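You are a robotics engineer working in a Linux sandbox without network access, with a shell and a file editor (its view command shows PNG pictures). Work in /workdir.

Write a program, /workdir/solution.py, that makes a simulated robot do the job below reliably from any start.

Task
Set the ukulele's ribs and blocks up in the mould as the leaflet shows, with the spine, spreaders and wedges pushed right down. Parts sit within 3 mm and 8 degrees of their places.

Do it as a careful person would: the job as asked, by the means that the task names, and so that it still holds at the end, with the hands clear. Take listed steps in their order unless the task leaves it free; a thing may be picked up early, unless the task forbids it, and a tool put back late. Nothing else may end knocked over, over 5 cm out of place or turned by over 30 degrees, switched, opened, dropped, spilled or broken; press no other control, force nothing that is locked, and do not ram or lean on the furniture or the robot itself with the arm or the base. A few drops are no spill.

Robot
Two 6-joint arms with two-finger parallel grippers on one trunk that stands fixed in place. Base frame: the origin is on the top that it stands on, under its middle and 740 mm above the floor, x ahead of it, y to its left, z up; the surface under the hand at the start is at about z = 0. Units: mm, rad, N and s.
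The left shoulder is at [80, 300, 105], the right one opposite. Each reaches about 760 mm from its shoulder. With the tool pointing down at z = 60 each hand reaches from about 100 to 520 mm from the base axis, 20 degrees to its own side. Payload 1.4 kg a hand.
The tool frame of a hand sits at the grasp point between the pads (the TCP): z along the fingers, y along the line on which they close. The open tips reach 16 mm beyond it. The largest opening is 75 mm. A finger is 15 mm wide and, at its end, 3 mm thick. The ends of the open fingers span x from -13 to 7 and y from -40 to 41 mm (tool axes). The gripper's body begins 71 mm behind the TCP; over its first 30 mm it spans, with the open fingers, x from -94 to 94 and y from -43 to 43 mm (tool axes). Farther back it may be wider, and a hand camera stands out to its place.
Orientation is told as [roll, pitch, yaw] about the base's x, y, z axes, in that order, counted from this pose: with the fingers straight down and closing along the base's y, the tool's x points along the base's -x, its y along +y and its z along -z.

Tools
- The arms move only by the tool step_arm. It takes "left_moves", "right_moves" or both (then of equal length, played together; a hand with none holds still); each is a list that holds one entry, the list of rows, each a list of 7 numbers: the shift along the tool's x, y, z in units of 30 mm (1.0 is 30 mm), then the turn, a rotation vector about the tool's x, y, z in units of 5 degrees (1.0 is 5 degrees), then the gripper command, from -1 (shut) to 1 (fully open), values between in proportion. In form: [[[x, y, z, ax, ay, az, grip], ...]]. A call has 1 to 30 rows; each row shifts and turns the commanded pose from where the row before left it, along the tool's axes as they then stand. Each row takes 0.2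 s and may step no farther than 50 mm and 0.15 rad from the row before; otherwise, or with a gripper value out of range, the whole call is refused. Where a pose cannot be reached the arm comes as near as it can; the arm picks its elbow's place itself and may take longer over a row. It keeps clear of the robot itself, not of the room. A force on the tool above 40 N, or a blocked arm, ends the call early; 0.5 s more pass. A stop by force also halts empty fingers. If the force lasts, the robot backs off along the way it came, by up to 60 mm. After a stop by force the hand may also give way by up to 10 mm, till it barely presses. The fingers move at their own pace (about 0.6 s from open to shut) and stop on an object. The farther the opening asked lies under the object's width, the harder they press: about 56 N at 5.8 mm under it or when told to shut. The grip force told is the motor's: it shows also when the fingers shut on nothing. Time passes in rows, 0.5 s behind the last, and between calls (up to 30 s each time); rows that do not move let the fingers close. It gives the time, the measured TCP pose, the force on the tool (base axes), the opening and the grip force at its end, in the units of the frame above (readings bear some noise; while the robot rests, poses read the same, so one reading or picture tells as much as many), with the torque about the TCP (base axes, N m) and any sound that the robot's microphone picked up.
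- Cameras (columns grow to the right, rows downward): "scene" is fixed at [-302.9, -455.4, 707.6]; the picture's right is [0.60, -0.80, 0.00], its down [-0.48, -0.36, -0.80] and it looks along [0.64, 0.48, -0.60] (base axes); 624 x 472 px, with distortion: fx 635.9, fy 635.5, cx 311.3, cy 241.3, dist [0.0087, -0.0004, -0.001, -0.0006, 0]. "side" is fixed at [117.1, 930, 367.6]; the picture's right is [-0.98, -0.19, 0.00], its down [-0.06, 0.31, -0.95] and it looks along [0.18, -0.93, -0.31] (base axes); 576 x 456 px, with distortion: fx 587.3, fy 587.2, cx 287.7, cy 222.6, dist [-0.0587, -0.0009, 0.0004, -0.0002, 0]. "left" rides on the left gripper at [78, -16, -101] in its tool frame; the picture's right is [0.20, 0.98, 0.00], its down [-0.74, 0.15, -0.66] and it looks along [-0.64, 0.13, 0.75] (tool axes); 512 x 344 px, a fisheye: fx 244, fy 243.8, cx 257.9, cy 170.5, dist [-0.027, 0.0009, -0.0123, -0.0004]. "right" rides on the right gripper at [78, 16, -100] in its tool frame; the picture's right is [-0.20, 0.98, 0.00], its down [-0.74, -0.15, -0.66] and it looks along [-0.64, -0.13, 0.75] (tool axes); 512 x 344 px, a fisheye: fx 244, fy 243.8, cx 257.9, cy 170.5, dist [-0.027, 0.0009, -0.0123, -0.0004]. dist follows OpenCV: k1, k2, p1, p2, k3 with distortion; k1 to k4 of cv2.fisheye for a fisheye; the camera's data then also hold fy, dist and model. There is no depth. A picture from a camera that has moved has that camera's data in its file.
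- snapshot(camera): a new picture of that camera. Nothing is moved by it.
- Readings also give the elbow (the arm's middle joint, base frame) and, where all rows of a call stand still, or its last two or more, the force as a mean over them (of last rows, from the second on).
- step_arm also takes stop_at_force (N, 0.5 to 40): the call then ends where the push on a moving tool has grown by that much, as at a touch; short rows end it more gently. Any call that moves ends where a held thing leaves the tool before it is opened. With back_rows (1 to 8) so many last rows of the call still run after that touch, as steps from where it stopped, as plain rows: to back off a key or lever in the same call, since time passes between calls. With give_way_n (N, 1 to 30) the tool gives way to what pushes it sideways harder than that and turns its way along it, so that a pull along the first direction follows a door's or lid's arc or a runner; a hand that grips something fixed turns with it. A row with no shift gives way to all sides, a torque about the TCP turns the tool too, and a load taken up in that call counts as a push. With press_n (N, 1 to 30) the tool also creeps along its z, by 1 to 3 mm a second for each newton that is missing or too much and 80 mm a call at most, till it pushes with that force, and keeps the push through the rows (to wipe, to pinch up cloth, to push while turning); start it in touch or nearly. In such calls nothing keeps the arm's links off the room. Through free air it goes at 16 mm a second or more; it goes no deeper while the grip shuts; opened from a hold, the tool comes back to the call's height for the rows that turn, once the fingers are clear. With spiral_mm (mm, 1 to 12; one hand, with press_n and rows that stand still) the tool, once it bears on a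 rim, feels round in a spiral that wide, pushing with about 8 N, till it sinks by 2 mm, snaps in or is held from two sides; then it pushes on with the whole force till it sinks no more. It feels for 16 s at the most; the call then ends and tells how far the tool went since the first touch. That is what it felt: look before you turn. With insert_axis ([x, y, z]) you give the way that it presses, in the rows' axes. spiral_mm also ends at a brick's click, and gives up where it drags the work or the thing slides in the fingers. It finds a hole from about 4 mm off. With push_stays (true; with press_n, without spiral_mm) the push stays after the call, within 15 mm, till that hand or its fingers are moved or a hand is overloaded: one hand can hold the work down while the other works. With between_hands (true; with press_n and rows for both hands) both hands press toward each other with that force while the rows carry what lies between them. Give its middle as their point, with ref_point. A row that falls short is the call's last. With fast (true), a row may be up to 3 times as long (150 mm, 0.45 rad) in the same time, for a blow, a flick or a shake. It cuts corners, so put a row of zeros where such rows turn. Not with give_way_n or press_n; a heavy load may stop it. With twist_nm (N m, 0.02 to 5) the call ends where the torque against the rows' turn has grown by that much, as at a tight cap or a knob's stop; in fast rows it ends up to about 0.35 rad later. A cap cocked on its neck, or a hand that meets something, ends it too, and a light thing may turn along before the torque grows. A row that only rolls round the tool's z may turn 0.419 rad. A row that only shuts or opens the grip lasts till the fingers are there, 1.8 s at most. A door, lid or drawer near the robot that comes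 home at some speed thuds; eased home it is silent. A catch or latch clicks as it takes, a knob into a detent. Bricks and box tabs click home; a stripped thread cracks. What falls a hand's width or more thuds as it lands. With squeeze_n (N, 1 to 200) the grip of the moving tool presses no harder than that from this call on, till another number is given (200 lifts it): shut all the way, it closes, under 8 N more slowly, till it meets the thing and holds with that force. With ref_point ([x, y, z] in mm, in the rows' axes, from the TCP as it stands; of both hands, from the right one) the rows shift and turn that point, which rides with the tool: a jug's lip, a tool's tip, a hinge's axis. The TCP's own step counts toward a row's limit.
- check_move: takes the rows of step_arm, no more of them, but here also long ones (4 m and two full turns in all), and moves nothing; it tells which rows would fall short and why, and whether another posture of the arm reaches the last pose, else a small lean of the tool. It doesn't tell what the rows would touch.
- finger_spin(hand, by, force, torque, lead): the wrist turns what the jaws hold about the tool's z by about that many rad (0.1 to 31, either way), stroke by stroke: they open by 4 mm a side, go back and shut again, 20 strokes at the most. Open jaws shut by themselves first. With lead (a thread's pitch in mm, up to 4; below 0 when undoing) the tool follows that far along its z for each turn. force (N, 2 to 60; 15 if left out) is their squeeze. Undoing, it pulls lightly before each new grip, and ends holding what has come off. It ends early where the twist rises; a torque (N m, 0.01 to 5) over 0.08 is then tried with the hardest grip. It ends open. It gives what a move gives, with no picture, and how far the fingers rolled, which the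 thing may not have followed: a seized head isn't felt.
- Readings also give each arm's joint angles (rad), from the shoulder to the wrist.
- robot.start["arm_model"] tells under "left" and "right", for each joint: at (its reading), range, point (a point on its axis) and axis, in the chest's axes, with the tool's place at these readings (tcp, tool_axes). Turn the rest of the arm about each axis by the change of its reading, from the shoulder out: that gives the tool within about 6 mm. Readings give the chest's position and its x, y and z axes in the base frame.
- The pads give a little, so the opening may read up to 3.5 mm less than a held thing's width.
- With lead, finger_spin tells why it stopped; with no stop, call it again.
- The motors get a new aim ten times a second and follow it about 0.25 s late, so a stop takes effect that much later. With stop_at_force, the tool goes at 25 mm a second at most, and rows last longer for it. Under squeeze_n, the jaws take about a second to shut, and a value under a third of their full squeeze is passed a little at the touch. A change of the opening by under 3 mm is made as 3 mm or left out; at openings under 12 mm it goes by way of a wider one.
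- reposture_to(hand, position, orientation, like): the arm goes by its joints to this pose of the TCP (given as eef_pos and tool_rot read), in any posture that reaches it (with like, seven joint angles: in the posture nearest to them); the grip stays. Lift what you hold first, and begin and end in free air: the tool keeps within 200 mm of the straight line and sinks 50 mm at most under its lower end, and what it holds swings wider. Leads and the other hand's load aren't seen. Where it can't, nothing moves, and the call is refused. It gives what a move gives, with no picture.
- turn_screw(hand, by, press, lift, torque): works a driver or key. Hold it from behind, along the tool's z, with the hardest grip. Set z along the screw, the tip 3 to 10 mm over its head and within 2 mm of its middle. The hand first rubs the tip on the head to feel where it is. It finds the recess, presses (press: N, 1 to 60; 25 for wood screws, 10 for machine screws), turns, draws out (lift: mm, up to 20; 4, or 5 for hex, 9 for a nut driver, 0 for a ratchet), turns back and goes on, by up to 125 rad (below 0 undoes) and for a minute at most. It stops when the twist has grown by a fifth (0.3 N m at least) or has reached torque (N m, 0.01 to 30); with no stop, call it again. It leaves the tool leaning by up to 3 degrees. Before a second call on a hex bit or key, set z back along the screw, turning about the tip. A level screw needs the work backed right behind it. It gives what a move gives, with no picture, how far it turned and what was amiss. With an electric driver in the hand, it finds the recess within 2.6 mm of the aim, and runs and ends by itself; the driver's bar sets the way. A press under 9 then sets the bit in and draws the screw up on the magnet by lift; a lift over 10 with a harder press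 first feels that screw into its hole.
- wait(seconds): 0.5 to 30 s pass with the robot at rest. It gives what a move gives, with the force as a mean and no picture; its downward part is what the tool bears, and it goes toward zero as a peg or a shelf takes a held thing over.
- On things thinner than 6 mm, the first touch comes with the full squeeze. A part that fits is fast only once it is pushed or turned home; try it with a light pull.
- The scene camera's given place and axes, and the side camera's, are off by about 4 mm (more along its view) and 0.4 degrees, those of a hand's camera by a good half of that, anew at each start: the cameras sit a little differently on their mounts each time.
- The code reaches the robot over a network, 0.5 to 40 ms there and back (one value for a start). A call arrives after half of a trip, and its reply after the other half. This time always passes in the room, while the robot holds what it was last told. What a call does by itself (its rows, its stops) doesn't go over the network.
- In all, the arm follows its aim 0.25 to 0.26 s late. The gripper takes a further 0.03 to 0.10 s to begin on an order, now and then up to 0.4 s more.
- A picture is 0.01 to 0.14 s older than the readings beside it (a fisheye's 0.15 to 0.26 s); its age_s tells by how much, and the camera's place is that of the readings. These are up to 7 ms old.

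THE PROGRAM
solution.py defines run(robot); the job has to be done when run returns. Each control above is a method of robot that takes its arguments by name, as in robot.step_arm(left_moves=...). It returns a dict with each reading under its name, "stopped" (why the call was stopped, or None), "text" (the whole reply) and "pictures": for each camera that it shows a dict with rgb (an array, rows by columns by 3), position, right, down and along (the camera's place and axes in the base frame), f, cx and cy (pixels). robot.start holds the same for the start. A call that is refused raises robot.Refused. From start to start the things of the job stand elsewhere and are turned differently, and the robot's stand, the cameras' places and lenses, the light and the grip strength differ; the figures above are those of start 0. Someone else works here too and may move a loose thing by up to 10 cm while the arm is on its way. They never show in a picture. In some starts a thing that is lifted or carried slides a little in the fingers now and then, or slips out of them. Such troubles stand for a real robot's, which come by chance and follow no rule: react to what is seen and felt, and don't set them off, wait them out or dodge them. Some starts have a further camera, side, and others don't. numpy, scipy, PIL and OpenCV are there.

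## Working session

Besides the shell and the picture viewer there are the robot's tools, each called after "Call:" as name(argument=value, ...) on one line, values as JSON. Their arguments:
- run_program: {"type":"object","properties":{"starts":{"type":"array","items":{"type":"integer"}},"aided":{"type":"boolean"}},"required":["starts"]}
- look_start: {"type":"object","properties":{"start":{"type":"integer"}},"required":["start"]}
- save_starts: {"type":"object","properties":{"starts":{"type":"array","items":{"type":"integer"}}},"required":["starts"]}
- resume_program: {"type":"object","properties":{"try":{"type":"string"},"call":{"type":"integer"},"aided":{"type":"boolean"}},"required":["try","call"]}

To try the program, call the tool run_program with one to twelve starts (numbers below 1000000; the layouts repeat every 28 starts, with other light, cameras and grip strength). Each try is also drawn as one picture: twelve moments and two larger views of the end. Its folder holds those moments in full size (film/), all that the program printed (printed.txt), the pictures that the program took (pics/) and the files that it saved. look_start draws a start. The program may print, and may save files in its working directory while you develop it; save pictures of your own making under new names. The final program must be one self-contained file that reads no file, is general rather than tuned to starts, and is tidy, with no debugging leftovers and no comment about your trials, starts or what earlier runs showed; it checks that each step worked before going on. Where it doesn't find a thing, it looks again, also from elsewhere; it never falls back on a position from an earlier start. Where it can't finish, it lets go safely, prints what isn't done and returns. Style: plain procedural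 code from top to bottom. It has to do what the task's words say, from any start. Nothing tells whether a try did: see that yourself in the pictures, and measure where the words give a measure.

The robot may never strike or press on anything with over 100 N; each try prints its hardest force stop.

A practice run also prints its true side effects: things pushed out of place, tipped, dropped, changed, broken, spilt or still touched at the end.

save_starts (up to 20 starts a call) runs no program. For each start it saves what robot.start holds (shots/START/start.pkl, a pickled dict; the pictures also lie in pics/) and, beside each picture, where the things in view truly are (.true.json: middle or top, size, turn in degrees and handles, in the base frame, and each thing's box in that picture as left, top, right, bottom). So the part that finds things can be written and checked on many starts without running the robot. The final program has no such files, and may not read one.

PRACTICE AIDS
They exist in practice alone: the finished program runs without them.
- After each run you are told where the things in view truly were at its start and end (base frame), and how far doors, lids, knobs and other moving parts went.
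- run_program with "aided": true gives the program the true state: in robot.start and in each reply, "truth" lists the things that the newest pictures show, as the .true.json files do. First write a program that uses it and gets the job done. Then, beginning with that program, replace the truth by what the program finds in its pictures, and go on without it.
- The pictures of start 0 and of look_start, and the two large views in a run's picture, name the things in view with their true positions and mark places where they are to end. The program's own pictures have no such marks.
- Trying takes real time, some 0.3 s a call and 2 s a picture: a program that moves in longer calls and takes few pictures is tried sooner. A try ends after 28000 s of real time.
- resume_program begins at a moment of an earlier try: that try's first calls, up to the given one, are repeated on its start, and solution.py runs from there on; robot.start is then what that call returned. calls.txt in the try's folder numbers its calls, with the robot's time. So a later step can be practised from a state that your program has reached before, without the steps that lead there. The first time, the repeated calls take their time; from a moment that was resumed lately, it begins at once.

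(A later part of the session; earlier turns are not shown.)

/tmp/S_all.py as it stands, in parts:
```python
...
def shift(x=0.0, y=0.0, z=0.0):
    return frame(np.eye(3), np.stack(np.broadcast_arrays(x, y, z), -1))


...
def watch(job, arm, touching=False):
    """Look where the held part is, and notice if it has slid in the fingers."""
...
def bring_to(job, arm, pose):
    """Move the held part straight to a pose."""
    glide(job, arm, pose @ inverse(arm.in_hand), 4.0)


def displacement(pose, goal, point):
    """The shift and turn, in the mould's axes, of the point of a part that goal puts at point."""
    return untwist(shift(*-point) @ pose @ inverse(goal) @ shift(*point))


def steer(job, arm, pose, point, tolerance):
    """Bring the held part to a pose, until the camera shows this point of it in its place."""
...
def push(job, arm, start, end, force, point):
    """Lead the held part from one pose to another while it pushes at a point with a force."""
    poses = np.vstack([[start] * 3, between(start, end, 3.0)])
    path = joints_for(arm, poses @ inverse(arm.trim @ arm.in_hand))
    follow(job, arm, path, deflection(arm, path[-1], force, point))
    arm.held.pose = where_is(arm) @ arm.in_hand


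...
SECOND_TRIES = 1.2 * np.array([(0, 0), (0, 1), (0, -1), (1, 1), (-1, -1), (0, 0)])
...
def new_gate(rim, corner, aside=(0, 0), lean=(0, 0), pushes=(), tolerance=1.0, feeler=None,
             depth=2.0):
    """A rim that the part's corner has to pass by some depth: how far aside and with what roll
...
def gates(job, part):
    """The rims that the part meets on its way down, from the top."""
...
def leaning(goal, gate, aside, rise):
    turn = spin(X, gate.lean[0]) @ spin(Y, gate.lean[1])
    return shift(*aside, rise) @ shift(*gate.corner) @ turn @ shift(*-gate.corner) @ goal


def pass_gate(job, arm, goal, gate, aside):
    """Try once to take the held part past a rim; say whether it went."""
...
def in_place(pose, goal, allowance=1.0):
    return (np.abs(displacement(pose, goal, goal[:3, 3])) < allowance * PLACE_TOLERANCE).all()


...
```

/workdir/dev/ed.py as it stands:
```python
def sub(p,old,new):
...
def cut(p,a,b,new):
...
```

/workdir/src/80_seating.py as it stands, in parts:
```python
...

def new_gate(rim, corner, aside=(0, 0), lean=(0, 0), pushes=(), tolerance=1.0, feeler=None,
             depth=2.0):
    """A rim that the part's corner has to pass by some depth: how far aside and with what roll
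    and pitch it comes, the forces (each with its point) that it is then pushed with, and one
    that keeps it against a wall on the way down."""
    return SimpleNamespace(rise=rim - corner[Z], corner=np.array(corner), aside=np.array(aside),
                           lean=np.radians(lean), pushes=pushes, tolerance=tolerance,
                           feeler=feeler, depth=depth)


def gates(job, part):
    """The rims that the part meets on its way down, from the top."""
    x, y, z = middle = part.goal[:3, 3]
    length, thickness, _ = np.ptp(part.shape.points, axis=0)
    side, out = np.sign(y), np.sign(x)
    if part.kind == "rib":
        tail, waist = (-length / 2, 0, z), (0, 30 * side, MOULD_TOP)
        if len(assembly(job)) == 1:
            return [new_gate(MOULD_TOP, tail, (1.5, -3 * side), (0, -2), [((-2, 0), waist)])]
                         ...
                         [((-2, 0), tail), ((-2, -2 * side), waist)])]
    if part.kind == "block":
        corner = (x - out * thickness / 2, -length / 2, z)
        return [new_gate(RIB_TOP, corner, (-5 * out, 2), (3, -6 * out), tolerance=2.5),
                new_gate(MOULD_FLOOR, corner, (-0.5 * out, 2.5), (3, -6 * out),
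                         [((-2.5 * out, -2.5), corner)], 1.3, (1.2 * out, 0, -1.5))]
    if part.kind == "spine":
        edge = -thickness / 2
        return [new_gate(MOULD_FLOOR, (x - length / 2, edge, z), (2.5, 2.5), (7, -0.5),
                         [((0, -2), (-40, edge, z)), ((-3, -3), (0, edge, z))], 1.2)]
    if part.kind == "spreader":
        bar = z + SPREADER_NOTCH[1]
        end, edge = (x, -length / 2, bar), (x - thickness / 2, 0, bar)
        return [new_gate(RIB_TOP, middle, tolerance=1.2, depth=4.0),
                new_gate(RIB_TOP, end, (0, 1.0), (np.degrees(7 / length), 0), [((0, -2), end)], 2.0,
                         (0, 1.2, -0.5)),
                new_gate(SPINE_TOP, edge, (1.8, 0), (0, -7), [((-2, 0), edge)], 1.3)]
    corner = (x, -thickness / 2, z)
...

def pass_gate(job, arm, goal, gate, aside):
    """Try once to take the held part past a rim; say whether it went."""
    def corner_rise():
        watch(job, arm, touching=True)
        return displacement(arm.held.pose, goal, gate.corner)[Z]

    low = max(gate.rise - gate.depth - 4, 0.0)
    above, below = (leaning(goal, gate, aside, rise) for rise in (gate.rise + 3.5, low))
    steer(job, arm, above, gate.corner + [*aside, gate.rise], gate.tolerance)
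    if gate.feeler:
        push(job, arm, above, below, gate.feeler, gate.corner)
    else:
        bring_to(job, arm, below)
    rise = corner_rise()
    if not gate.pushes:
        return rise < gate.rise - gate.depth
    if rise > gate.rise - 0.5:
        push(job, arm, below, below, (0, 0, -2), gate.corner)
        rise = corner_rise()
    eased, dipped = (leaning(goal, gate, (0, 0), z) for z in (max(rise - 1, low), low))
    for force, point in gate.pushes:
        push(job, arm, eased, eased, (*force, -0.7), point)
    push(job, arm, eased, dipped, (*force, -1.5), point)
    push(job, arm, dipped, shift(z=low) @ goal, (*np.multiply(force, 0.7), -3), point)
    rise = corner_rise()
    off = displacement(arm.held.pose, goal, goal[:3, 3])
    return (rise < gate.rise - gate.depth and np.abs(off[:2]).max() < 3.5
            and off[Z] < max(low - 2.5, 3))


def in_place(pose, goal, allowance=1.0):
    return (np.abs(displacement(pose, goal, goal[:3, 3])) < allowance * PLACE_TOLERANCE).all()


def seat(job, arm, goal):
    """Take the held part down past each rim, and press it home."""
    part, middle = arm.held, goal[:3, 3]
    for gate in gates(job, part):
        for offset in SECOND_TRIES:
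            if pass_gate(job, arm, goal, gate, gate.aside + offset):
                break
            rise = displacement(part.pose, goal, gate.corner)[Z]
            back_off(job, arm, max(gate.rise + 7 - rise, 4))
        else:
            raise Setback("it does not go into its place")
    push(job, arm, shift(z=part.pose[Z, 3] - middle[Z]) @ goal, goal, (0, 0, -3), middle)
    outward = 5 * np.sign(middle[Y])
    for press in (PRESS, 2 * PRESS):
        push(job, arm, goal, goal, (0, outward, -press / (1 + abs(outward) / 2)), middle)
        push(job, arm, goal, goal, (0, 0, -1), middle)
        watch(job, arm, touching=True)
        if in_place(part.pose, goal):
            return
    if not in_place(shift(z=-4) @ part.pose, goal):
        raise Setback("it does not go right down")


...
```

```bash
cd /workdir; grep -H -i "Trouble\|Stopping\|Not done" runs/0{35,36,44}_*/printed.txt | cut -c1-200; cat dev/build.py; cat dev/resume.txt | tail -8
```

```text
runs/035_start116/printed.txt:[100] Trouble with the right rib: the right rib was not where it had been.
runs/035_start119/printed.txt:[93] Trouble with the right rib: the right rib was not where it had been.
runs/035_start119/printed.txt:[346] Trouble with the tail block: it does not go into its place.
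runs/035_start93/printed.txt:[444] Trouble with the tail block: it does not go into its place.
runs/036_start100/printed.txt:[178] Trouble with the tail block: a pose is out of reach.
runs/036_start100/printed.txt:[180] Trouble with the tail block: a pose is out of reach.
runs/036_start100/printed.txt:[440] Trouble with the medium spreader: it does not go into its place.
runs/036_start100/printed.txt:[613] Trouble with the tail wedge: it does not go into its place.
runs/036_start101/printed.txt:[125] Trouble with the right rib: it does not go right down.
runs/036_start101/printed.txt:[197] Trouble with the right rib: it does not go right down.
runs/036_start101/printed.txt:[260] Trouble with the right rib: it does not go right down.
runs/036_start101/printed.txt:[351] Trouble with the right rib: it does not go right down.
runs/036_start101/printed.txt:[413] Trouble with the right rib: it does not go right down.
runs/036_start101/printed.txt:[434] Trouble with the right rib: the fingers did not get round it.
runs/036_start101/printed.txt:[487] Trouble with the right rib: it does not go right down.
runs/036_start101/printed.txt:[488] Stopping: the right rib could not be set in its place.
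runs/036_start101/printed.txt:[499] Not done: right rib, neck block, tail block, spine, long spreader, short spreader, medium spreader, neck wedge, tail wedge
runs/036_start99/printed.txt:[297] Trouble with the short spreader: the medium spreader was not where it had been.
runs/036_start99/printed.txt:[408] Trouble with the medium spreader: the hand fell short of a pose.
runs/044_start108/printed.txt:[307] Trouble while setting the spine: it does not go into its place.
runs/044_start108/printed.txt:[475] Trouble while setting the short spreader: it does not go into its place.
runs/044_start108/printed.txt:[670] Trouble while setting the medium spreader: it does not go into its place.
runs/044_start109/printed.txt:[97] Trouble while setting the right rib: the right rib was not where it had been.
runs/044_start109/printed.txt:[398] Trouble while setting the short spreader: it does not go into its place.
runs/044_start110/printed.txt:[256] Trouble while setting the long spreader: a pose is out of reach.
runs/044_start110/printed.txt:[258] Trouble while setting the long spreader: a pose is out of reach.
runs/044_start111/printed.txt:[173] Trouble while setting the right rib: it does not go into its place.
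runs/044_start120/printed.txt:[323] Trouble while setting the short spreader: stopped in row 1 (right hand): the held thing left the tool; the commanded pose is now the measured one.
runs/044_start120/printed.txt:[457] Trouble while setting the medium spreader: it does not go into its place.
runs/044_start128/printed.txt:[457] Trouble while setting the medium spreader: it does not go into its place.
runs/044_start129/printed.txt:[437] Trouble while setting the medium spreader: it does not go into its place.
import sys,glob
s='\n\n'.join(open(f).read() for f in sorted(glob.glob('/workdir/src/*.py'))+['/workdir/dev/'+a+'.py' for a in sys.argv[1:]])
compile(s,'solution.py','exec');open('/workdir/solution.py','w').write(s);print(len(s.split('\n')),'lines')
import builtins,dis,types
ns={};exec(compile(s,'solution.py','exec'),ns)
def walk(c):
    for i in dis.get_instructions(c):
        if i.opname=='LOAD_GLOBAL' and i.argval not in ns and not hasattr(builtins,i.argval):print('UNDEFINED',i.argval,'in',c.co_name)
    for k in c.co_consts:
        if isinstance(k,types.CodeType):walk(k)
walk(compile(s,'solution.py','exec'))
for f in sorted(glob.glob('/workdir/src/*.py')):
    for n,l in enumerate(open(f)):
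        if len(l)>101:print('LONG',f[13:],n+1)
036_start97 299 1
036_start103 302 1
036_start100 351 9
036_start101 92 1
036_start99 274 1
035_start93 88 1
036_start104 90 1
036_start105 81 1
```

```bash
cd /workdir; cat dev/tail_full.py 2>/dev/null || ls dev; cat dev/gstat.py
```

```text
__pycache__
ba0.py
ba2.pkl
base0.py
build.py
bundle.py
cam0.py
cand.pkl
ed.py
edge0.py
ex10.py
ex11.py
ex12.py
ex13.py
ex14.py
ex2.py
ex3.py
ex4.py
ex5.py
ex6.py
ex7.py
ex8.py
ex9.py
exlib.py
full.py
gstat.py
kin0.py
load.py
mont.py
mould0.py
parts0.py
reach2.pkl
reach_s.pkl
resume.txt
show.py
src_036
src_044
summ.py
t1.py
t10.py
t11.py
t12.py
t13.py
t2.py
t20.py
t21.py
t22.py
t23.py
t24.py
t25.py
t26.py
t27.py
t3.py
t30.py
t31.py
t4.py
t40.py
t41.py
t42.py
t43.py
t5.py
t50.py
t51.py
t52.py
t53.py
t54.py
t55.py
t6.py
t7.py
t8.py
t9.py
tail.py
import sys,glob,re,collections
import numpy as np
rows=[]
for pat in sys.argv[1:]:
  for d in sorted(glob.glob(f'/workdir/runs/{pat}*')):
    try: L=open(d+'/trace.txt').read().split('\n')
    except: continue
    part=None;g=None
    for l in L:
        if 'PLAN' in l:
            m=re.search(r'PLAN (\w+ \w+|spine) (left|right) cost (\S+) tilt (\d+)',l);part=m[1];arm=m[2];tilt=int(m[4]);gi=0
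        elif ' gate rise' in l: g=dict(d=d.split('/')[-1],n=l.split(']')[0][1:],part=part,arm=arm,tilt=tilt,gi=gi,w=[])
        elif 'watch' in l and g is not None: g['w'].append(l)
        elif '-> ' in l and g is not None:
            g['ok']='passed' in l;gi+=g['ok'];rows.append(g);g=None
C=collections.defaultdict(lambda:[0,0,0,0])
for g in rows:
    k=(g['part'],g['gi']);C[k][0]+=g['ok'];C[k][1]+=not g['ok']
    sl=[np.abs(np.array(w.split('ih')[1].split(),float)[3:]).max() for w in g['w'] if w.split('ih')[1].strip()]
    g['slip']=sum(sl)
    if g['slip']>1:C[k][2+(not g['ok'])]+=1
if __name__=='__main__':
  for k in C:print(k,'passed/failed/slipPassed/slipFailed',C[k])
```

```bash
cd /workdir/dev; cat tail.py; cat full.py; cat ed.py
```

```text
# ---- development tail: logging and checkpoints (never part of the final program) ----
import pickle as _pk, time as _time, os as _os, sys as _sys, glob as _glob, traceback as _tb
np.set_printoptions(precision=2, suppress=True, linewidth=200)
_L = dict(views=[], moves=[], notes=[]); _N = [0]; _J = [None]
def _six(T):
    v = untwist(T); return np.r_[v[:3], np.degrees(v[3:])]
class _Robot:
    def __init__(s, r): s._r = r; s.start = r.start; s.Refused = r.Refused; s.truth = r.start.get('truth')
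    def __getattr__(s, k):
        f = getattr(s._r, k)
        def g(**kw):
            out = f(**kw); _N[0] += 1
            if 'truth' in out: s.truth = out['truth']
            if out.get('stopped'): print(f'   [{_N[0]}] STOP', out['stopped'][:230])
            if 'sound' in out.get('text', '') or 'microphone' in out.get('text', ''): print(f'   [{_N[0]}] SOUND', [l for l in out['text'].split('\n') if 'sound' in l or 'microphone' in l])
            if k == 'step_arm' and 'out of reach' in out.get('text', ''): print(f'   [{_N[0]}] REACH', [l for l in out['text'].split('\n') if 'out of reach' in l])
            return out
        return g
def _state(job): return [(t.name, None if t.pose is None else t.pose.copy()) for t in job.things]
_send = send
def send(job, arm, commands):
    q0 = arm.joints; _J[0] = job
    try: return _send(job, arm, commands)
    finally:
      r = job.reply; h = arm.name
      _L['moves'].append(dict(n=_N[0], arm=h, cmd=np.array(commands[-1]), q0=q0, q=arm.joints, F=r[h + '_wrist_force'], M=r[h + '_wrist_torque'], op=arm.opening, t=r['t'], stop=r['stopped'], tool=where_is(arm), rows=len(commands)))
_look = look
def look(job, arm, touching=False):
    pred = where_is(arm); v = _look(job, arm, touching)
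    _L['views'].append(dict(n=_N[0], arm=arm.name, lens=v.lens, pose=v.pose, tool=v.tool, pred=pred, mount=arm.mount, opening=arm.opening, fixed=v.fixed, quality=v.quality, count=v.count, things=_state(job), held=arm.held and arm.held.name, in_hand=arm.in_hand, q=arm.joints, slack=arm.slack, truth=job.robot.truth, base=arm.base @ twist(arm.errors[0]), touching=touching, joints=[a.joints for a in job.arms]))
    v.n = _N[0]
    if _VERBOSE: print(f'   [{_N[0]}] look {arm.name} q={v.quality:.2f} n={v.count:.0f} {"fixed" if v.fixed else "FREE"}', _six(inverse(pred) @ v.tool))
    return v
def _checkpoint(job, tag):
    r = job.robot; job.robot = None
    _pk.dump((job, _N[0]), open(f'ck_{_N[0]:04d}_{tag.replace(" ", "_")}.pkl', 'wb')); job.robot = r
    print(f'== checkpoint call {_N[0]} t={job.reply["t"]} {tag}')
def _match(l, robot):
    d, n = l.split()[:2]
    job = _pk.load(open(_glob.glob(f'/workdir/runs/{d}/ck_{int(n):04d}_*.pkl')[0], 'rb'))[0]
    ok = np.abs(np.subtract(job.reply['left_eef_pos'], robot.start['left_eef_pos'])).max() < 1.5 and np.abs(np.subtract(job.reply['right_eef_pos'], robot.start['right_eef_pos'])).max() < 1.5 and abs(job.reply['t'] - robot.start['t']) < 31
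    if ok: _LIMIT[0] = int(l.split()[2]) if len(l.split()) > 2 else 99
    return ok
_LIMIT = [99]
def _resume(robot):
    d, n = [l.split()[:2] for l in open('/workdir/dev/resume.txt') if _match(l, robot)][0]
    job, n = _pk.load(open(_glob.glob(f'/workdir/runs/{d}/ck_{int(n):04d}_*.pkl')[0], 'rb'))
    assert abs(job.reply['t'] - robot.start['t']) < 31, 'wrong checkpoint'
    job.robot = robot; _N[0] = n; return job
def _finish():
    _pk.dump(_L, open('log.pkl', 'wb'))
_VERBOSE = True

def _err(P, ref):
    if (ref[:3, 0] @ P[:3, 0]) < 0: P = P @ HALF_TURN
    return _six(shift(*-ref[:3, 3]) @ P @ inverse(ref) @ shift(*ref[:3, 3]))
def _fmt(e): return ' '.join(f'{v:5.1f}' for v in e)
def _pos(job, arm, tag, ref=None, probe=False):
    v = look(job, arm); p = arm.held; ref = p.goal if ref is None else ref; e = _err(p.pose, ref); x = ''
    if probe:
        f = fit([v], p.shape, p.pose, SLIPPED_GRIP, v.tool, blockers(job, p)); x = f' | free {_fmt(_err(f.pose, ref))} q{f.quality:.2f} n{f.count:.0f}'
    print(f' [{_N[0]}] {tag:9s}{_fmt(e)} q{v.quality:.2f}{"" if v.fixed else "FREE"} F{np.array(job.reply[arm.name + "_wrist_force"]).round().astype(int)}{x}')
    return e
# ---- dev: whole run with a trace ----
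_VERBOSE = False
_T = []
def _tr(*a): _T.append(f'[{_N[0]}] ' + ' '.join(str(x) for x in a))
_print = print
def print(*a): _tr('PRINT', *a); _print(f'[{_N[0]}]', *a)
def _wrap(name, before=None, after=None):
    f = globals()[name]
    def g(*a, **k):
        if before: before(*a, **k)
        r = f(*a, **k)
        if after: after(r, *a, **k)
        return r
    globals()[name] = g
def _F(job, arm): return np.array(job.reply[arm.name + '_wrist_force']).round().astype(int)
def _plan(r, job, part):
    h = (r.target @ r.hold); tilt = np.degrees(np.arccos(-h[2, 2]))
    _tr('PLAN', part.name, r.arm.name, f'cost {r.cost:.1f} tilt {tilt:.0f}{" sidling" * bool(r.sidling)} tcp', r.hold[:3, 3].round(1), 'open', round(r.opening), 'w', round(r.width, 1), 'src', _six(r.source)[[0, 1, 5]].round(), 'tgt', _six(r.target)[[0, 1, 2, 5]].round())
_wrap('plan_move', after=_plan)
def _watch(r, job, arm, touching=False):
    p = arm.held; v = _L['views'][-1]
    _tr('   watch', _fmt(_err(p.pose, p.goal)), f'q{v["quality"]:.2f}/{v["count"]:.0f}{"" if v["fixed"] else " FREE"} op{arm.opening:.1f}', _F(job, arm), 'ih', _fmt(_six(inverse(_IH[0]) @ arm.in_hand)) if _IH[0] is not None and np.abs(_IH[0] - arm.in_hand).max() > 1e-9 else '')
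    if job.robot.truth: _tr('       truth', [(t['name'][:14], t['centre']) for t in (job.robot.truth['things'] if isinstance(job.robot.truth, dict) else job.robot.truth) if p.kind in t['name'] or 'spine' in t['name'] or 'rib' in t['name']])
    _IH[0] = arm.in_hand.copy()
_IH = [None]
def _w0(job, arm, touching=False): _IH[0] = arm.in_hand.copy()
_wrap('watch', _w0, _watch)
_wrap('take', after=lambda r, job, part, plan: _tr('TAKEN', part.name, 'off plan', _fmt(_six(plan.hold @ plan.arm.in_hand)), 'op', plan.arm.opening))
_wrap('pass_gate', lambda job, arm, goal, gate, aside: _tr('  gate rise', round(gate.rise, 1), 'aside', np.round(aside, 1)), lambda r, *a: _tr('  ->', 'passed' if r else 'FAILED'))
_wrap('let_go', after=lambda r, job, arm: _tr('LETGO', f'q{r.quality:.2f}/{r.count:.0f}', _fmt(_six(r.pose))))
_wrap('check_seated', after=lambda r, job, arm, part, goal, found: _tr('SEATED', part.name, _fmt(_err(part.pose, goal)), 't', job.reply['t']))
_wrap('find_again', lambda job, thing: _tr('FIND_AGAIN', thing.name))
_wrap('find_missing', after=lambda r, job, *a: _tr('FOUND', [(t.name, None if t.pose is None else (*_six(t.pose)[[0, 1, 5]].round().astype(int).tolist(), round(float(getattr(t, 'likeness', 0)), 2))) for t in job.parts + job.holders if not t.seated]))
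def _adv(job, part):
    if part.attempts == 1:
        if _LIMIT[0] == 0: raise SystemError('limit')
        _LIMIT[0] -= 1
    if all(a.held is None for a in job.arms):
        part.attempts -= 1; _checkpoint(job, part.name); part.attempts += 1
_wrap('advance', _adv)
_wrap('check_assembly', lambda job: _tr('CHECK_ASSEMBLY'), lambda r, job: _tr('ASSEMBLY OK'))
_wrap('check_seated', lambda job, arm, part, goal, found: _tr('  check', part.name, f'q{found.quality:.2f}/{found.count:.0f}', _fmt(_err(found.pose, goal))))
def _checkpoint(job, tag):
    r = job.robot; job.robot = None
    _pk.dump((job, _N[0]), open(f'ck_{_N[0]:04d}_{tag.replace(" ", "_")}.pkl', 'wb')); job.robot = r
    _tr('== checkpoint t', job.reply['t'], tag)
_run = run
def run(robot):
    robot = _Robot(robot); t0 = _time.process_time()
    try:
        if robot.start['t'] > 1:
            job = _resume(robot); _J[0] = job
            for p, q in zip(job.parts, list_parts()): p.shape, p.goal, p.attempts, p.plan = q.shape, q.goal, 0, None
            globals().update(new_job=lambda robot: job, set_out=lambda job: None)
            _f, _s = find_missing, survey
            def s1(*a): globals()['survey'] = _s
            def f1(*a): globals()['find_missing'] = _f
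            globals().update(survey=s1, find_missing=f1)
        _run(robot)
    except SystemError:
        pass
    except Exception:
        print(_tb.format_exc())
    finally:
        _print('calls', _N[0], 'cpu', round(_time.process_time() - t0), 't', _J[0].reply['t'])
        open('trace.txt', 'w').write('\n'.join(_T) + '\n'); _finish()
def sub(p,old,new):
    p='/workdir/src/'+p+('' if p.endswith('.py') else '.py');s=open(p).read();assert s.count(old)==1,(s.count(old),old);open(p,'w').write(s.replace(old,new))
def cut(p,a,b,new):
    p='/workdir/src/'+p+('' if p.endswith('.py') else '.py');s=open(p).read();i=s.index(a);j=s.index(b,i) if b else len(s);open(p,'w').write(s[:i]+new+s[j:])
```

```bash
cd /workdir; awk -F'[][]' '$2>=238 && $2<=300' runs/044_start110/trace.txt | cut -c1-220; echo; awk -F'[][]' '$2>=160 && $2<=200' runs/036_start100/trace.txt | cut -c1-220
```

```text
[239] LETGO q0.59/242   1.5  -1.1   7.3   0.1  -1.0  -0.2
[239]   check spine q0.59/242   2.0  -1.1  -2.3   0.1  -1.0  -0.2
[239] SEATED spine   2.0  -1.1   0.0   0.0   0.0  -0.2 t 419.3
[239] == checkpoint t 419.3 long spreader
[239] PLAN long spreader left cost 2.2 tilt 8 tcp [28.7  0.  36.2] open 36 w 16.0 src [111. 285.   7.] tgt [-60.   0.  14. -90.]
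[254]    watch 166.1 286.0  10.8   0.3  -0.5 -83.8 q0.52/22 FREE op15.1 [-2 -1 -3] ih  -2.3   0.1 -20.5  -0.1  -0.2  -0.5
[254] TAKEN long spreader off plan  -2.1   0.0 -20.8  -0.3  -0.4  -0.2 op 15.1
[256]    watch  -1.7  -8.7  59.4  -4.1   0.4  -0.9 q0.62/1027 op15.1 [-5  7 -5] ih   4.0   0.1  -3.1   0.0  -4.3   0.0
[256]   gate rise 54.8 aside [0. 0.]
[256] PRINT Trouble while setting the long spreader: a pose is out of reach.
[256] CHECK_ASSEMBLY
[258]   check left rib q0.72/148   0.5  -0.7   0.4   0.0   0.6   0.1
[258] SEATED left rib   0.5  -0.7   0.0   0.0   0.0   0.1 t 458.4
[258]   check right rib q0.69/154   0.7  -0.4   0.7  -1.5   0.7  -0.2
[258] SEATED right rib   0.7  -0.4   0.0   0.0   0.0  -0.2 t 458.4
[258]   check neck block q0.53/40   1.6  -1.2  -0.2   0.4  -0.4  -0.5
[258] SEATED neck block   1.6  -1.2   0.0   0.0   0.0  -0.5 t 458.4
[258]   check tail block q0.65/115  -0.7  -1.1   0.9  -0.2   1.3   0.6
[258] SEATED tail block  -0.7  -1.1   0.0   0.0   0.0   0.6 t 458.4
[258]   check spine q0.62/382   0.8  -1.0   0.5  -0.7  -0.7   0.0
[258] SEATED spine   0.8  -1.0   0.0   0.0   0.0   0.1 t 458.4
[258] ASSEMBLY OK
[258] PRINT Trouble while setting the long spreader: a pose is out of reach.
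[261]    watch -147.5 209.4  31.1   0.3  -0.2 -75.3 q0.66/590 op15.1 [ 3 -2  2] ih 
[263]    watch -148.4 210.7  -7.0  -0.0  -0.0 -74.7 q0.67/419 op15.1 [-1  0  1] ih 
[267] LETGO q0.82/128 -210.7 211.9   0.3   0.2  -0.3  14.8
[267] CHECK_ASSEMBLY
[269]   check left rib q0.73/171   0.5   0.4   1.2   0.9   0.3   0.3
[269] SEATED left rib   0.5   0.4   0.0   0.0   0.0   0.3 t 480.9
[269]   check right rib q0.68/185   0.8  -0.2   0.7  -1.3   0.9  -0.1
[269] SEATED right rib   0.8  -0.2   0.0   0.0   0.0  -0.2 t 480.9
[269]   check neck block q0.66/128   1.0  -1.2   0.1   0.2  -0.0  -0.5
[269] SEATED neck block   1.0  -1.2   0.0   0.0   0.0  -0.5 t 480.9
[269]   check tail block q0.66/115  -0.7  -1.0   1.1  -0.1   1.3   0.8
[269] SEATED tail block  -0.7  -1.0   0.0   0.0   0.0   0.8 t 480.9
[269]   check spine q0.62/403   0.8  -0.8   0.8  -0.7  -0.4   0.0
[269] SEATED spine   0.8  -0.8   0.0   0.0   0.0   0.0 t 480.9
[269] ASSEMBLY OK
[269] == checkpoint t 480.9 long spreader
[271] PLAN long spreader left cost 2.2 tilt 8 tcp [28.7  0.  36.2] open 36 w 16.0 src [-211.  212.   15.] tgt [-60.   0.  14. -90.]
[283]    watch -147.6 210.2  29.0  -0.2  -0.6 -76.4 q0.65/463 op15.4 [-1 -2 -4] ih 
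[283] TAKEN long spreader off plan   0.1   0.3  -0.8  -0.1   0.2  -0.3 op 15.4
[285]    watch   0.4  -2.3  61.8   0.1  -0.1   0.1 q0.57/1069 op15.4 [-3  3 -1] ih 
[285]   gate rise 54.8 aside [0. 0.]
[287]    watch  -0.9  -3.2  58.0  -0.2   0.4  -0.5 q0.58/1066 op15.4 [ 5 -8  3] ih 
[289]    watch   0.1  -1.6  58.0  -0.3   0.0  -0.3 q0.57/1079 op15.4 [ 5 -9  3] ih 
[291]    watch  -0.1   0.7  58.0   0.1  -0.2   0.1 q0.55/1077 op15.4 [ 4 -6  1] ih 
[293]    watch   0.5  -1.3  47.8  -0.2   0.0  -0.2 q0.57/1104 op15.4 [ 4 -7  2] ih 
[293]   -> passed
[293]   gate rise 37.3 aside [0. 1.]
[295]    watch   0.7   1.2  38.9   2.7   0.5  -0.1 q0.56/1108 op15.4 [-4  8 -4] ih 
[297]    watch  -0.0   1.2  48.6   2.3  -0.2  -0.1 q0.58/1087 op15.4 [ 2  0 -2] ih 
[299]    watch  -0.1   1.4  39.8   3.2   0.1   0.0 q0.58/1094 op15.4 [0 2 1] ih 

[160]    watch  -0.4  -0.4   0.5  -0.1  -0.3  -0.1 q0.64/337 op37.0 [ 6 -2  1] ih 
[163] LETGO q0.67/137 106.1  -0.4   9.9   0.5  -0.6 -89.8
[163] SEATED neck block   0.1  -0.4   0.0   0.0   0.0   0.2 t 312.6
[163] == checkpoint t 312.6 tail block
[166] PLAN tail block left cost 3.7 tilt 0 tcp [-0.  -3.  71.4] open 50 w 30.0 src [-221.   59.    7.] tgt [-107.    0.   10.   90.]
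[176]    watch -112.3  58.4  34.4  -0.3  -0.3 -82.1 q0.73/576 op29.2 [ 1  0 -3] ih 
[176] TAKEN tail block off plan  -0.1   1.7  -0.8   0.3   0.1   0.7 op 29.2
[178]    watch   2.2   4.9  69.3   0.8  -0.6   0.1 q0.74/580 op29.2 [-3  2 -3] ih 
[178]   gate rise 59.6 aside [5. 2.]
[178] PRINT Trouble with the tail block: a pose is out of reach.
[180]    watch   1.9  -2.3  68.0  -0.3  -0.4   0.2 q0.74/595 op29.2 [-2  3 -1] ih 
[180]   gate rise 59.6 aside [5. 2.]
[180] PRINT Trouble with the tail block: a pose is out of reach.
[183]    watch  53.7 179.6  36.2  -0.2   0.3 -67.8 q0.74/284 op29.2 [ 0 -1  1] ih 
[185]    watch  53.5 180.7  -1.2  -0.1   0.3 -68.6 q0.75/177 op29.2 [1 0 2] ih 
[189] LETGO q0.64/96 -54.2 179.9  -0.9   0.1   0.0  21.8
[189] PLAN tail block left cost 2.0 tilt 0 tcp [-0.  -3.  53.4] open 50 w 30.0 src [-54. 180.  22.] tgt [-107.    0.   10.   90.]
```

```bash
cat > /tmp/e1.py <<'EOF'
from ed import *
sub('80_seating','''(2.5, 2.5), (7, -0.5),
''','''(2.5, 2.5), (9, -0.5),
''')
cut('80_seating','def pass_gate(','def in_place(','''def pass_gate(job, arm, goal, gate, aside, vigour):
    """Try once to take the held part past a rim; say whether it went."""
    def corner_rise():
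        watch(job, arm, touching=True)
        return displacement(arm.held.pose, goal, gate.corner)[Z]

    low = max(gate.rise - gate.depth - 4, 0.0)
    above, below = (leaning(goal, gate, aside, rise) for rise in (gate.rise + 3.5, low))
    steer(job, arm, above, gate.corner + [*aside, gate.rise], gate.tolerance)
    if gate.feeler:
        push(job, arm, above, below, gate.feeler, gate.corner)
    else:
        bring_to(job, arm, below)
    rise = corner_rise()
    if not gate.pushes:
        return rise < gate.rise - gate.depth
    if rise > gate.rise - 0.5:
        push(job, arm, below, below, (0, 0, -2), gate.corner)
        rise = corner_rise()
    eased, dipped = (leaning(goal, gate, (0, 0), z) for z in (max(rise - 1, low), low))
    for force, point in gate.pushes:
        sideways = vigour * np.array(force)
        push(job, arm, eased, eased, (*sideways, -gate.bearing), point)
    push(job, arm, eased, dipped, (*sideways, -1.5), point)
    push(job, arm, dipped, shift(z=low) @ goal, (*0.7 * sideways, -3), point)
    rise = corner_rise()
    off = displacement(arm.held.pose, goal, goal[:3, 3])
    return (rise < gate.rise - gate.depth and off[Z] < max(low - 2.5, 3)
            and np.abs(off[:2][sideways != 0]).max() < 5)


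''')
sub('80_seating','''        for offset in SECOND_TRIES:
            if pass_gate(job, arm, goal, gate, gate.aside + offset):
''','''        for count, offset in enumerate(SECOND_TRIES):
            if pass_gate(job, arm, goal, gate, gate.aside + offset, 1 + count / 4):
''')
cut('80_seating','def new_gate(','def gates(','''def new_gate(rim, corner, aside=(0, 0), lean=(0, 0), pushes=(), tolerance=1.0, feeler=None,
             depth=2.0, bearing=0.7):
    """A rim that the part's corner has to pass by some depth: how far aside and with what roll
    and pitch it comes, the sideways forces (each with its point) that it is then pushed with
    while it bears down a little, and one that keeps it against a wall on the way down."""
    return SimpleNamespace(rise=rim - corner[Z], corner=np.array(corner), aside=np.array(aside),
                           lean=np.radians(lean), pushes=pushes, tolerance=tolerance,
                           feeler=feeler, depth=depth, bearing=bearing)


''')
sub('80_seating','((-3, -3), (0, edge, z))], 1.2)]','((-3, -3), (0, edge, z))], 1.2, bearing=1.5)]')
EOF
cd /workdir/dev; PYTHONPATH=.:$PYTHONPATH python3 /tmp/e1.py
sed -i 's/lambda job, arm, goal, gate, aside: _tr/lambda job, arm, goal, gate, aside, vigour: _tr/' full.py
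cd /workdir; ls runs/044_start108/ck_* runs/044_start111/ck_* runs/044_start129/ck_*
cat > dev/resume.txt <<'EOF'
044_start108 191 1
044_start111 83 1
044_start129 346 1
044_start128 346 1
044_start109 313 1
EOF
python3 dev/build.py tail full
```

```text
runs/044_start108/ck_0051_left_rib.pkl
runs/044_start108/ck_0081_right_rib.pkl
runs/044_start108/ck_0116_neck_block.pkl
runs/044_start108/ck_0151_tail_block.pkl
runs/044_start108/ck_0191_spine.pkl
runs/044_start108/ck_0319_spine.pkl
runs/044_start108/ck_0351_long_spreader.pkl
runs/044_start108/ck_0394_short_spreader.pkl
runs/044_start108/ck_0486_short_spreader.pkl
runs/044_start108/ck_0566_medium_spreader.pkl
runs/044_start108/ck_0689_medium_spreader.pkl
runs/044_start108/ck_0753_neck_wedge.pkl
runs/044_start108/ck_0801_tail_wedge.pkl
runs/044_start111/ck_0049_left_rib.pkl
runs/044_start111/ck_0083_right_rib.pkl
runs/044_start111/ck_0184_right_rib.pkl
runs/044_start111/ck_0238_neck_block.pkl
runs/044_start111/ck_0270_tail_block.pkl
runs/044_start111/ck_0301_spine.pkl
runs/044_start111/ck_0321_spine.pkl
runs/044_start111/ck_0358_long_spreader.pkl
runs/044_start111/ck_0409_short_spreader.pkl
runs/044_start111/ck_0471_medium_spreader.pkl
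runs/044_start111/ck_0516_neck_wedge.pkl
runs/044_start111/ck_0578_tail_wedge.pkl
runs/044_start129/ck_0051_left_rib.pkl
runs/044_start129/ck_0084_right_rib.pkl
runs/044_start129/ck_0116_neck_block.pkl
runs/044_start129/ck_0147_tail_block.pkl
runs/044_start129/ck_0184_spine.pkl
runs/044_start129/ck_0221_long_spreader.pkl
runs/044_start129/ck_0293_short_spreader.pkl
runs/044_start129/ck_0346_medium_spreader.pkl
runs/044_start129/ck_0448_medium_spreader.pkl
runs/044_start129/ck_0489_neck_wedge.pkl
runs/044_start129/ck_0526_tail_wedge.pkl
2176 lines
```

Call:
resume_program(try="044_start108", call=191)

```text
start 108: the program ran to its end; ended at 572 s after 160 calls; force stops 0; side effects: none; picture: runs/045_start108/film.png
truly, at the start (base frame, mm): bent mahogany rib middle [360.0, -110.0, 28.0], turned -90.0 degrees; bent mahogany rib middle [360.0, 250.0, 28.0], turned 90.0 degrees; wide neck block middle [217.0, -97.0, 36.0], turned -124.0 degrees; narrow tail block middle [89.0, 156.0, 36.0], turned 156.0 degrees; notched spine middle [384.0, -217.0, 20.0], turned 160.0 degrees; long spreader middle [422.0, 359.0, 24.0], turned 30.0 degrees; short spreader middle [187.0, -200.0, 24.0], turned -93.0 degrees; medium spreader middle [198.0, 366.0, 24.0], turned 52.0 degrees; walnut wedge middle [425.0, -82.0, 48.0], turned 0.0 degrees; walnut wedge middle [425.0, 222.0, 48.0], turned 0.0 degrees; brass saddle middle [328.0, 406.0, 7.0], turned -90.0 degrees; brass thumb nut middle [278.0, 408.0, 5.0], turned -90.0 degrees; brass saddle middle [328.0, 454.0, 7.0], turned -90.0 degrees; black tailpiece middle [380.0, 490.0, 6.0], turned 0.0 degrees; silver bridge bar middle [437.0, 490.0, 6.0], turned 0.0 degrees; brass thumb nut middle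 [278.0, 457.0, 5.0], turned -90.0 degrees
truly, at the end (base frame, mm): bent mahogany rib middle [359.0, 30.0, 43.0], turned -90.0 degrees; bent mahogany rib middle [359.0, 110.0, 43.0], turned 90.0 degrees; wide neck block middle [466.0, 70.0, 46.0], turned -90.0 degrees; narrow tail block middle [252.0, 70.0, 46.0], turned -89.0 degrees; notched spine middle [358.0, 69.0, 30.0], turned 0.0 degrees; long spreader middle [422.0, 359.0, 24.0], turned 30.0 degrees; short spreader middle [187.0, -200.0, 24.0], turned -93.0 degrees; medium spreader middle [198.0, 366.0, 24.0], turned 52.0 degrees; walnut wedge middle [425.0, -82.0, 48.0], turned 0.0 degrees; walnut wedge middle [425.0, 222.0, 48.0], turned 0.0 degrees; white spacer collar middle [227.0, 498.0, 4.0], turned -90.0 degrees; white spacer collar middle [227.0, 550.0, 4.0], turned -90.0 degrees; brass thumb nut middle [278.0, 457.0, 5.0], turned -90.0 degrees; brass thumb nut middle [278.0, 408.0, 5.0], turned -90.0 degrees; brass thumb nut middle [278.0, 506.0, 5.0], turned -90.0 degrees; brass thumb nut middle [278.0, 555.0, 5.0], turned -90.0 degrees
[305] Trouble while setting the spine: it does not go into its place.
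calls 351 cpu 14 t 571.6
```

Call:
resume_program(try="044_start111", call=83)

```text
start 111: the program ran to its end; ended at 288 s after 76 calls; force stops 0; side effects: none; picture: runs/046_start111/film.png
truly, at the start (base frame, mm): bent mahogany rib middle [360.0, -310.0, 28.0], turned -90.0 degrees; bent mahogany rib middle [358.0, 55.0, 28.0], turned 91.0 degrees; wide neck block middle [295.0, -282.0, 36.0], turned -88.0 degrees; narrow tail block middle [149.0, -29.0, 36.0], turned 112.0 degrees; notched spine middle [444.0, -432.0, 20.0], turned 140.0 degrees; long spreader middle [432.0, 139.0, 24.0], turned 1.0 degrees; short spreader middle [154.0, -434.0, 24.0], turned -97.0 degrees; medium spreader middle [163.0, 69.0, 24.0], turned 29.0 degrees; walnut wedge middle [425.0, -282.0, 48.0], turned 0.0 degrees; walnut wedge middle [425.0, 22.0, 48.0], turned 0.0 degrees; black tailpiece middle [380.0, 290.0, 6.0], turned 0.0 degrees; silver bridge bar middle [437.0, 290.0, 6.0], turned 0.0 degrees; brass saddle middle [328.0, 302.0, 7.0], turned -90.0 degrees; brass saddle middle [328.0, 254.0, 7.0], turned -90.0 degrees; brass saddle middle [328.0, 350.0, 7.0], turned -90.0 degrees; brass saddle middle [328.0, 206.0, 7.0], turned -90.0 degrees
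truly, at the end (base frame, mm): bent mahogany rib middle [360.0, -170.0, 43.0], turned -90.0 degrees; bent mahogany rib middle [360.0, -90.0, 43.0], turned 89.0 degrees; wide neck block middle [295.0, -282.0, 36.0], turned -88.0 degrees; narrow tail block middle [149.0, -29.0, 36.0], turned 112.0 degrees; notched spine middle [444.0, -432.0, 20.0], turned 140.0 degrees; long spreader middle [432.0, 139.0, 24.0], turned 1.0 degrees; short spreader middle [154.0, -434.0, 24.0], turned -97.0 degrees; medium spreader middle [163.0, 69.0, 24.0], turned 29.0 degrees; walnut wedge middle [425.0, -282.0, 48.0], turned 0.0 degrees; walnut wedge middle [425.0, 22.0, 48.0], turned 0.0 degrees; white spacer collar middle [227.0, 350.0, 4.0], turned -90.0 degrees; brass thumb nut middle [278.0, 355.0, 5.0], turned -90.0 degrees; white spacer collar middle [227.0, 298.0, 4.0], turned -90.0 degrees; leaflet middle [626.0, -135.0, 133.0], turned -92.0 degrees; brass thumb nut middle [278.0, 306.0, 5.0], turned -90.0 degrees; teal bass body middle [345.0, 592.0, 33.0], turned -90.0 degrees
calls 159 cpu 3 t 287.9
```

Call:
resume_program(try="044_start129", call=346)

```text
start 129: the program ran to its end; ended at 607 s after 46 calls; force stops 0; side effects: none; picture: runs/047_start129/film.png
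truly, at the start (base frame, mm): bent mahogany rib middle [360.0, -60.0, 28.0], turned -90.0 degrees; bent mahogany rib middle [360.0, 300.0, 28.0], turned 90.0 degrees; wide neck block middle [372.0, -96.0, 36.0], turned -109.0 degrees; narrow tail block middle [313.0, 399.0, 36.0], turned -1.0 degrees; notched spine middle [439.0, -179.0, 20.0], turned -5.0 degrees; long spreader middle [489.0, 396.0, 24.0], turned -3.0 degrees; short spreader middle [103.0, -63.0, 24.0], turned 152.0 degrees; medium spreader middle [209.0, 388.0, 24.0], turned -16.0 degrees; walnut wedge middle [425.0, -32.0, 48.0], turned 0.0 degrees; walnut wedge middle [425.0, 272.0, 48.0], turned 0.0 degrees; brass thumb nut middle [278.0, 458.0, 5.0], turned -90.0 degrees; brass saddle middle [328.0, 456.0, 7.0], turned -90.0 degrees; brass thumb nut middle [278.0, 507.0, 5.0], turned -90.0 degrees; brass saddle middle [328.0, 504.0, 7.0], turned -90.0 degrees; brass thumb nut middle [278.0, 556.0, 5.0], turned -90.0 degrees; brass saddle middle [328.0, 552.0, 7.0], turned -90.0 degrees
truly, at the end (base frame, mm): bent mahogany rib middle [360.0, 79.0, 43.0], turned -90.0 degrees; bent mahogany rib middle [359.0, 161.0, 43.0], turned 90.0 degrees; wide neck block middle [466.0, 120.0, 46.0], turned -90.0 degrees; narrow tail block middle [253.0, 120.0, 46.0], turned -90.0 degrees; notched spine middle [358.0, 120.0, 30.0], turned 0.0 degrees; long spreader middle [300.0, 119.0, 39.0], turned -90.0 degrees; short spreader middle [382.0, 120.0, 39.0], turned 90.0 degrees; medium spreader middle [427.0, 120.0, 39.0], turned -90.0 degrees; walnut wedge middle [425.0, -32.0, 48.0], turned 0.0 degrees; walnut wedge middle [425.0, 272.0, 48.0], turned 0.0 degrees; large volume potentiometer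 middle [119.0, -435.0, 18.0], turned -90.0 degrees; large volume potentiometer middle [189.0, -435.0, 18.0], turned -90.0 degrees; leaflet middle [621.0, 113.0, 133.0], turned -92.0 degrees; blue tone potentiometer middle [259.0, -435.0, 18.0], turned -90.0 degrees; tapered control panel middle [120.0, -600.0, 11.0], turned -90.0 degrees; black jack socket middle [328.0, -435.0, 11.0], turned -90.0 degrees
calls 392 cpu 5 t 607.5
```

```bash
cd /workdir; cut -c1-150 runs/045_start108/trace.txt | head -110
```

```text
[191] == checkpoint t 343.6 spine
[191] PLAN spine right cost 3.6 tilt 8 tcp [-31.3   0.   33.5] open 38 w 18.0 src [  23. -287.  160.] tgt [-0.  0. 10.  0.]
[204]    watch  25.5 -287.0  30.0  -0.3   0.0 -19.5 q0.56/31 FREE op17.6 [-1  0 -4] ih 
[204] TAKEN spine off plan   0.6  -0.0   2.1   0.1   0.2  -0.5 op 17.6
[207]    watch   0.4   0.1  78.7  -0.2   0.2   0.5 q0.68/480 op17.6 [-3 -6 -3] ih 
[207]   gate rise 4.8 aside [2.5 2.5]
[209]    watch   1.5  -4.9   7.7   8.9   0.0  -1.1 q0.61/359 op17.6 [3 5 2] ih 
[211]    watch   1.4  -1.3   8.7   8.6  -0.6  -0.7 q0.61/373 op17.6 [-3 -5 -1] ih 
[213]    watch   1.3  -0.2   8.5   8.5  -0.2  -0.5 q0.62/394 op17.6 [-4 -5 -2] ih 
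[215]    watch   1.7   2.8   8.9   9.1   0.1  -0.4 q0.62/400 op17.6 [ 0  1 -2] ih 
[217]    watch   7.9   5.9   9.8  10.2  -1.5  -0.6 q0.64/411 op17.6 [-1  1  5] ih 
[219]    watch   5.8   8.2   8.3  10.8  -0.7  -0.5 q0.63/402 op17.6 [ 2  2 10] ih 
[224]    watch  -1.0 -12.3   6.8  -0.8   1.4  -2.6 q0.61/389 op17.6 [ 0 -5  6] ih 
[224]   -> FAILED
[225]   gate rise 4.8 aside [2.5 3.7]
[227]    watch   1.4  -0.6   8.4   8.6  -0.2  -0.4 q0.61/387 op17.6 [2 5 1] ih 
[229]    watch   1.6   5.3   8.8   9.1  -0.4  -0.2 q0.62/401 op17.6 [-2 -4  0] ih 
[231]    watch  -0.2   0.5   9.0   9.0  -0.3  -0.2 q0.59/399 op17.6 [3 4 1] ih 
[233]    watch   2.7  -0.1   8.5   8.4  -0.3  -0.4 q0.63/401 op17.6 [-3 -4 -1] ih 
[235]    watch   6.3   8.5  10.1  10.3  -1.2  -0.4 q0.61/415 op17.6 [1 0 5] ih 
[237]    watch   4.3  11.4   8.8  11.0  -0.7  -0.1 q0.60/413 op17.6 [ 1  1 10] ih 
[242]    watch  -1.9 -15.6   6.6  -0.5   1.5  -3.0 q0.59/407 op17.6 [ 1 -5  7] ih 
[242]   -> FAILED
[243]   gate rise 4.8 aside [2.5 1.3]
[245]    watch   1.7  -2.5   9.3   8.9  -0.2  -0.5 q0.60/369 op17.6 [2 4 1] ih 
[247]    watch   3.7   0.2   9.1   9.1  -0.6  -0.5 q0.61/402 op17.6 [-2 -5 -1] ih 
[249]    watch   8.4   9.9  10.7  11.0  -1.9  -0.3 q0.60/420 op17.6 [1 1 7] ih 
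[251]    watch   6.2  12.5   9.4  11.5  -1.2  -0.1 q0.59/414 op17.6 [ 1  2 10] ih 
[256]    watch  -2.8 -17.0   6.7  -1.2   1.7  -3.6 q0.62/407 op17.6 [ 2 -3  7] ih 
[256]   -> FAILED
[257]   gate rise 4.8 aside [3.7 3.7]
[259]    watch   0.8  -0.8   9.0   8.1   0.2  -0.4 q0.60/386 op17.6 [2 5 1] ih 
[261]    watch   1.4   1.3   9.2   8.7  -0.0   0.2 q0.60/400 op17.6 [2 6 1] ih   0.0   0.4  -0.3  -0.2   0.1   0.5
[263]    watch   4.7   0.7   7.5   8.7  -0.2  -0.6 q0.61/399 op17.6 [-3 -4  0] ih 
[265]    watch   5.2   2.1   7.8   8.7  -0.4  -0.1 q0.61/399 op17.6 [ 1  1 -3] ih 
[267]    watch   7.8   8.7   8.9  10.6  -1.4  -0.9 q0.59/415 op17.6 [1 1 6] ih 
[269]    watch   7.6   9.9   9.0  10.5  -1.5   0.1 q0.60/417 op17.6 [ 2  2 10] ih 
[274]    watch  -2.0 -20.1   6.1  -1.0   1.7  -4.4 q0.61/410 op17.6 [ 3 -3  6] ih 
[274]   -> FAILED
[275]   gate rise 4.8 aside [1.3 1.3]
[277]    watch  -0.6  -5.1   8.0   8.2   0.3   0.1 q0.60/367 op17.5 [2 6 2] ih 
[279]    watch   2.7  -1.9   8.0   8.6  -0.2  -0.5 q0.59/366 op17.5 [-2 -6  0] ih 
[281]    watch   2.1   0.5   9.4   8.8  -0.4  -0.4 q0.63/404 op17.5 [ 1  0 -2] ih 
[283]    watch   8.2  10.9  11.5  11.2  -2.2   0.2 q0.58/422 op17.6 [2 2 8] ih 
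[285]    watch  10.1   8.7  10.2  11.4  -1.8  -0.1 q0.61/419 op17.6 [2 1 8] ih 
[290]    watch  -5.3 -19.8   6.6  -1.2   2.0  -4.1 q0.61/413 op17.6 [ 2 -2  8] ih 
[290]   -> FAILED
[291]   gate rise 4.8 aside [2.5 2.5]
[293]    watch  -0.8  -4.9   7.8   7.8   0.3   0.0 q0.59/365 op17.5 [2 5 2] ih 
[295]    watch   1.8   1.3   8.2   8.8  -0.2  -0.4 q0.61/401 op17.6 [-2 -6  0] ih 
[297]    watch   7.4  11.0  10.3  10.6  -1.7   0.3 q0.58/419 op17.6 [2 2 6] ih 
[299]    watch   8.5  12.5  10.5  11.0  -1.9   0.3 q0.59/420 op17.6 [ 3  2 12] ih 
[304]    watch  -6.6 -23.1   7.1  -2.5   2.5  -4.6 q0.63/423 op17.6 [ 2 -2  8] ih 
[304]   -> FAILED
[305] PRINT Trouble while setting the spine: it does not go into its place.
[309]    watch -55.1 -287.9  25.2  -2.2   1.5 -81.8 q0.00/0 FREE op17.5 [-2  1  0] ih 
[311]    watch -45.9 -287.6  -2.6  -1.0   0.4 -82.2 q0.00/0 FREE op17.5 [0 0 1] ih 
[315] LETGO q0.57/228 -51.3 -287.0  -0.4   0.2   0.7 100.3
[315] CHECK_ASSEMBLY
[317]   check left rib q0.75/163   1.5   1.3  -1.6   1.1  -0.4  -0.3
[317] SEATED left rib   1.5   1.3   0.0   0.0   0.0  -0.3 t 520.0
[317]   check right rib q0.72/137   1.0  -0.7  -0.6  -0.9  -0.5   0.3
[317] SEATED right rib   1.0  -0.7   0.0   0.0   0.0   0.3 t 520.0
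[317]   check neck block q0.53/87  -1.0  -0.6   1.8   0.1  -1.8   0.3
[317] SEATED neck block  -1.0  -0.6   0.0   0.0   0.0   0.3 t 520.0
[317]   check tail block q0.62/55   1.1  -0.4  -1.3  -0.3  -0.5   0.7
[317] SEATED tail block   1.1  -0.4   0.0   0.0   0.0   0.7 t 520.0
[317] ASSEMBLY OK
[317] == checkpoint t 520.0 spine
[317] PLAN spine right cost 2.1 tilt 16 tcp [-22.5   0.   29.3] open 38 w 18.0 src [ -51. -287.  100.] tgt [-0.  0. 10.  0.]
[329]    watch -48.3 -286.5  35.3  -0.2   0.2 -79.9 q0.59/28 FREE op17.6 [-1 -1 -2] ih 
[329] TAKEN spine off plan   0.2  -0.5   1.8  -0.2   0.0  -0.0 op 17.6
[331]    watch  -1.8   1.9  84.1   0.2   0.2   0.5 q0.48/536 FREE op17.6 [-4 -6 -4] ih 
[331]   gate rise 4.8 aside [2.5 2.5]
[333]    watch   2.5  -1.2  14.4   9.1   0.1   0.7 q0.52/490 op17.6 [4 6 0] ih 
[335]    watch   4.0   1.9  11.6   9.1  -0.6  -0.3 q0.53/480 op17.6 [ 1 -1  2] ih 
[337]    watch   3.3   2.1  10.9   9.1  -0.6  -0.5 q0.52/483 op17.6 [0 0 2] ih 
[339]    watch   1.6   0.7   4.0   8.8  -0.5   0.5 q0.52/471 op17.6 [1 0 2] ih 
[344]    watch  -0.9  -1.0  -0.6  -0.4   0.1   0.1 q0.50/470 FREE op17.6 [ 1 -2  2] ih 
[344]   -> passed
[348]    watch   0.4  -0.4   0.1   0.6  -0.1  -0.4 q0.48/470 FREE op17.6 [3 6 0] ih 
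[351] LETGO q0.55/198  -1.2   0.5   9.7   1.1  -0.7  -0.1
[351]   check spine q0.55/198  -0.7   0.5   0.1   1.1  -0.7  -0.1
[351] SEATED spine  -0.7   0.5   0.0   0.0   0.0  -0.2 t 571.6
```

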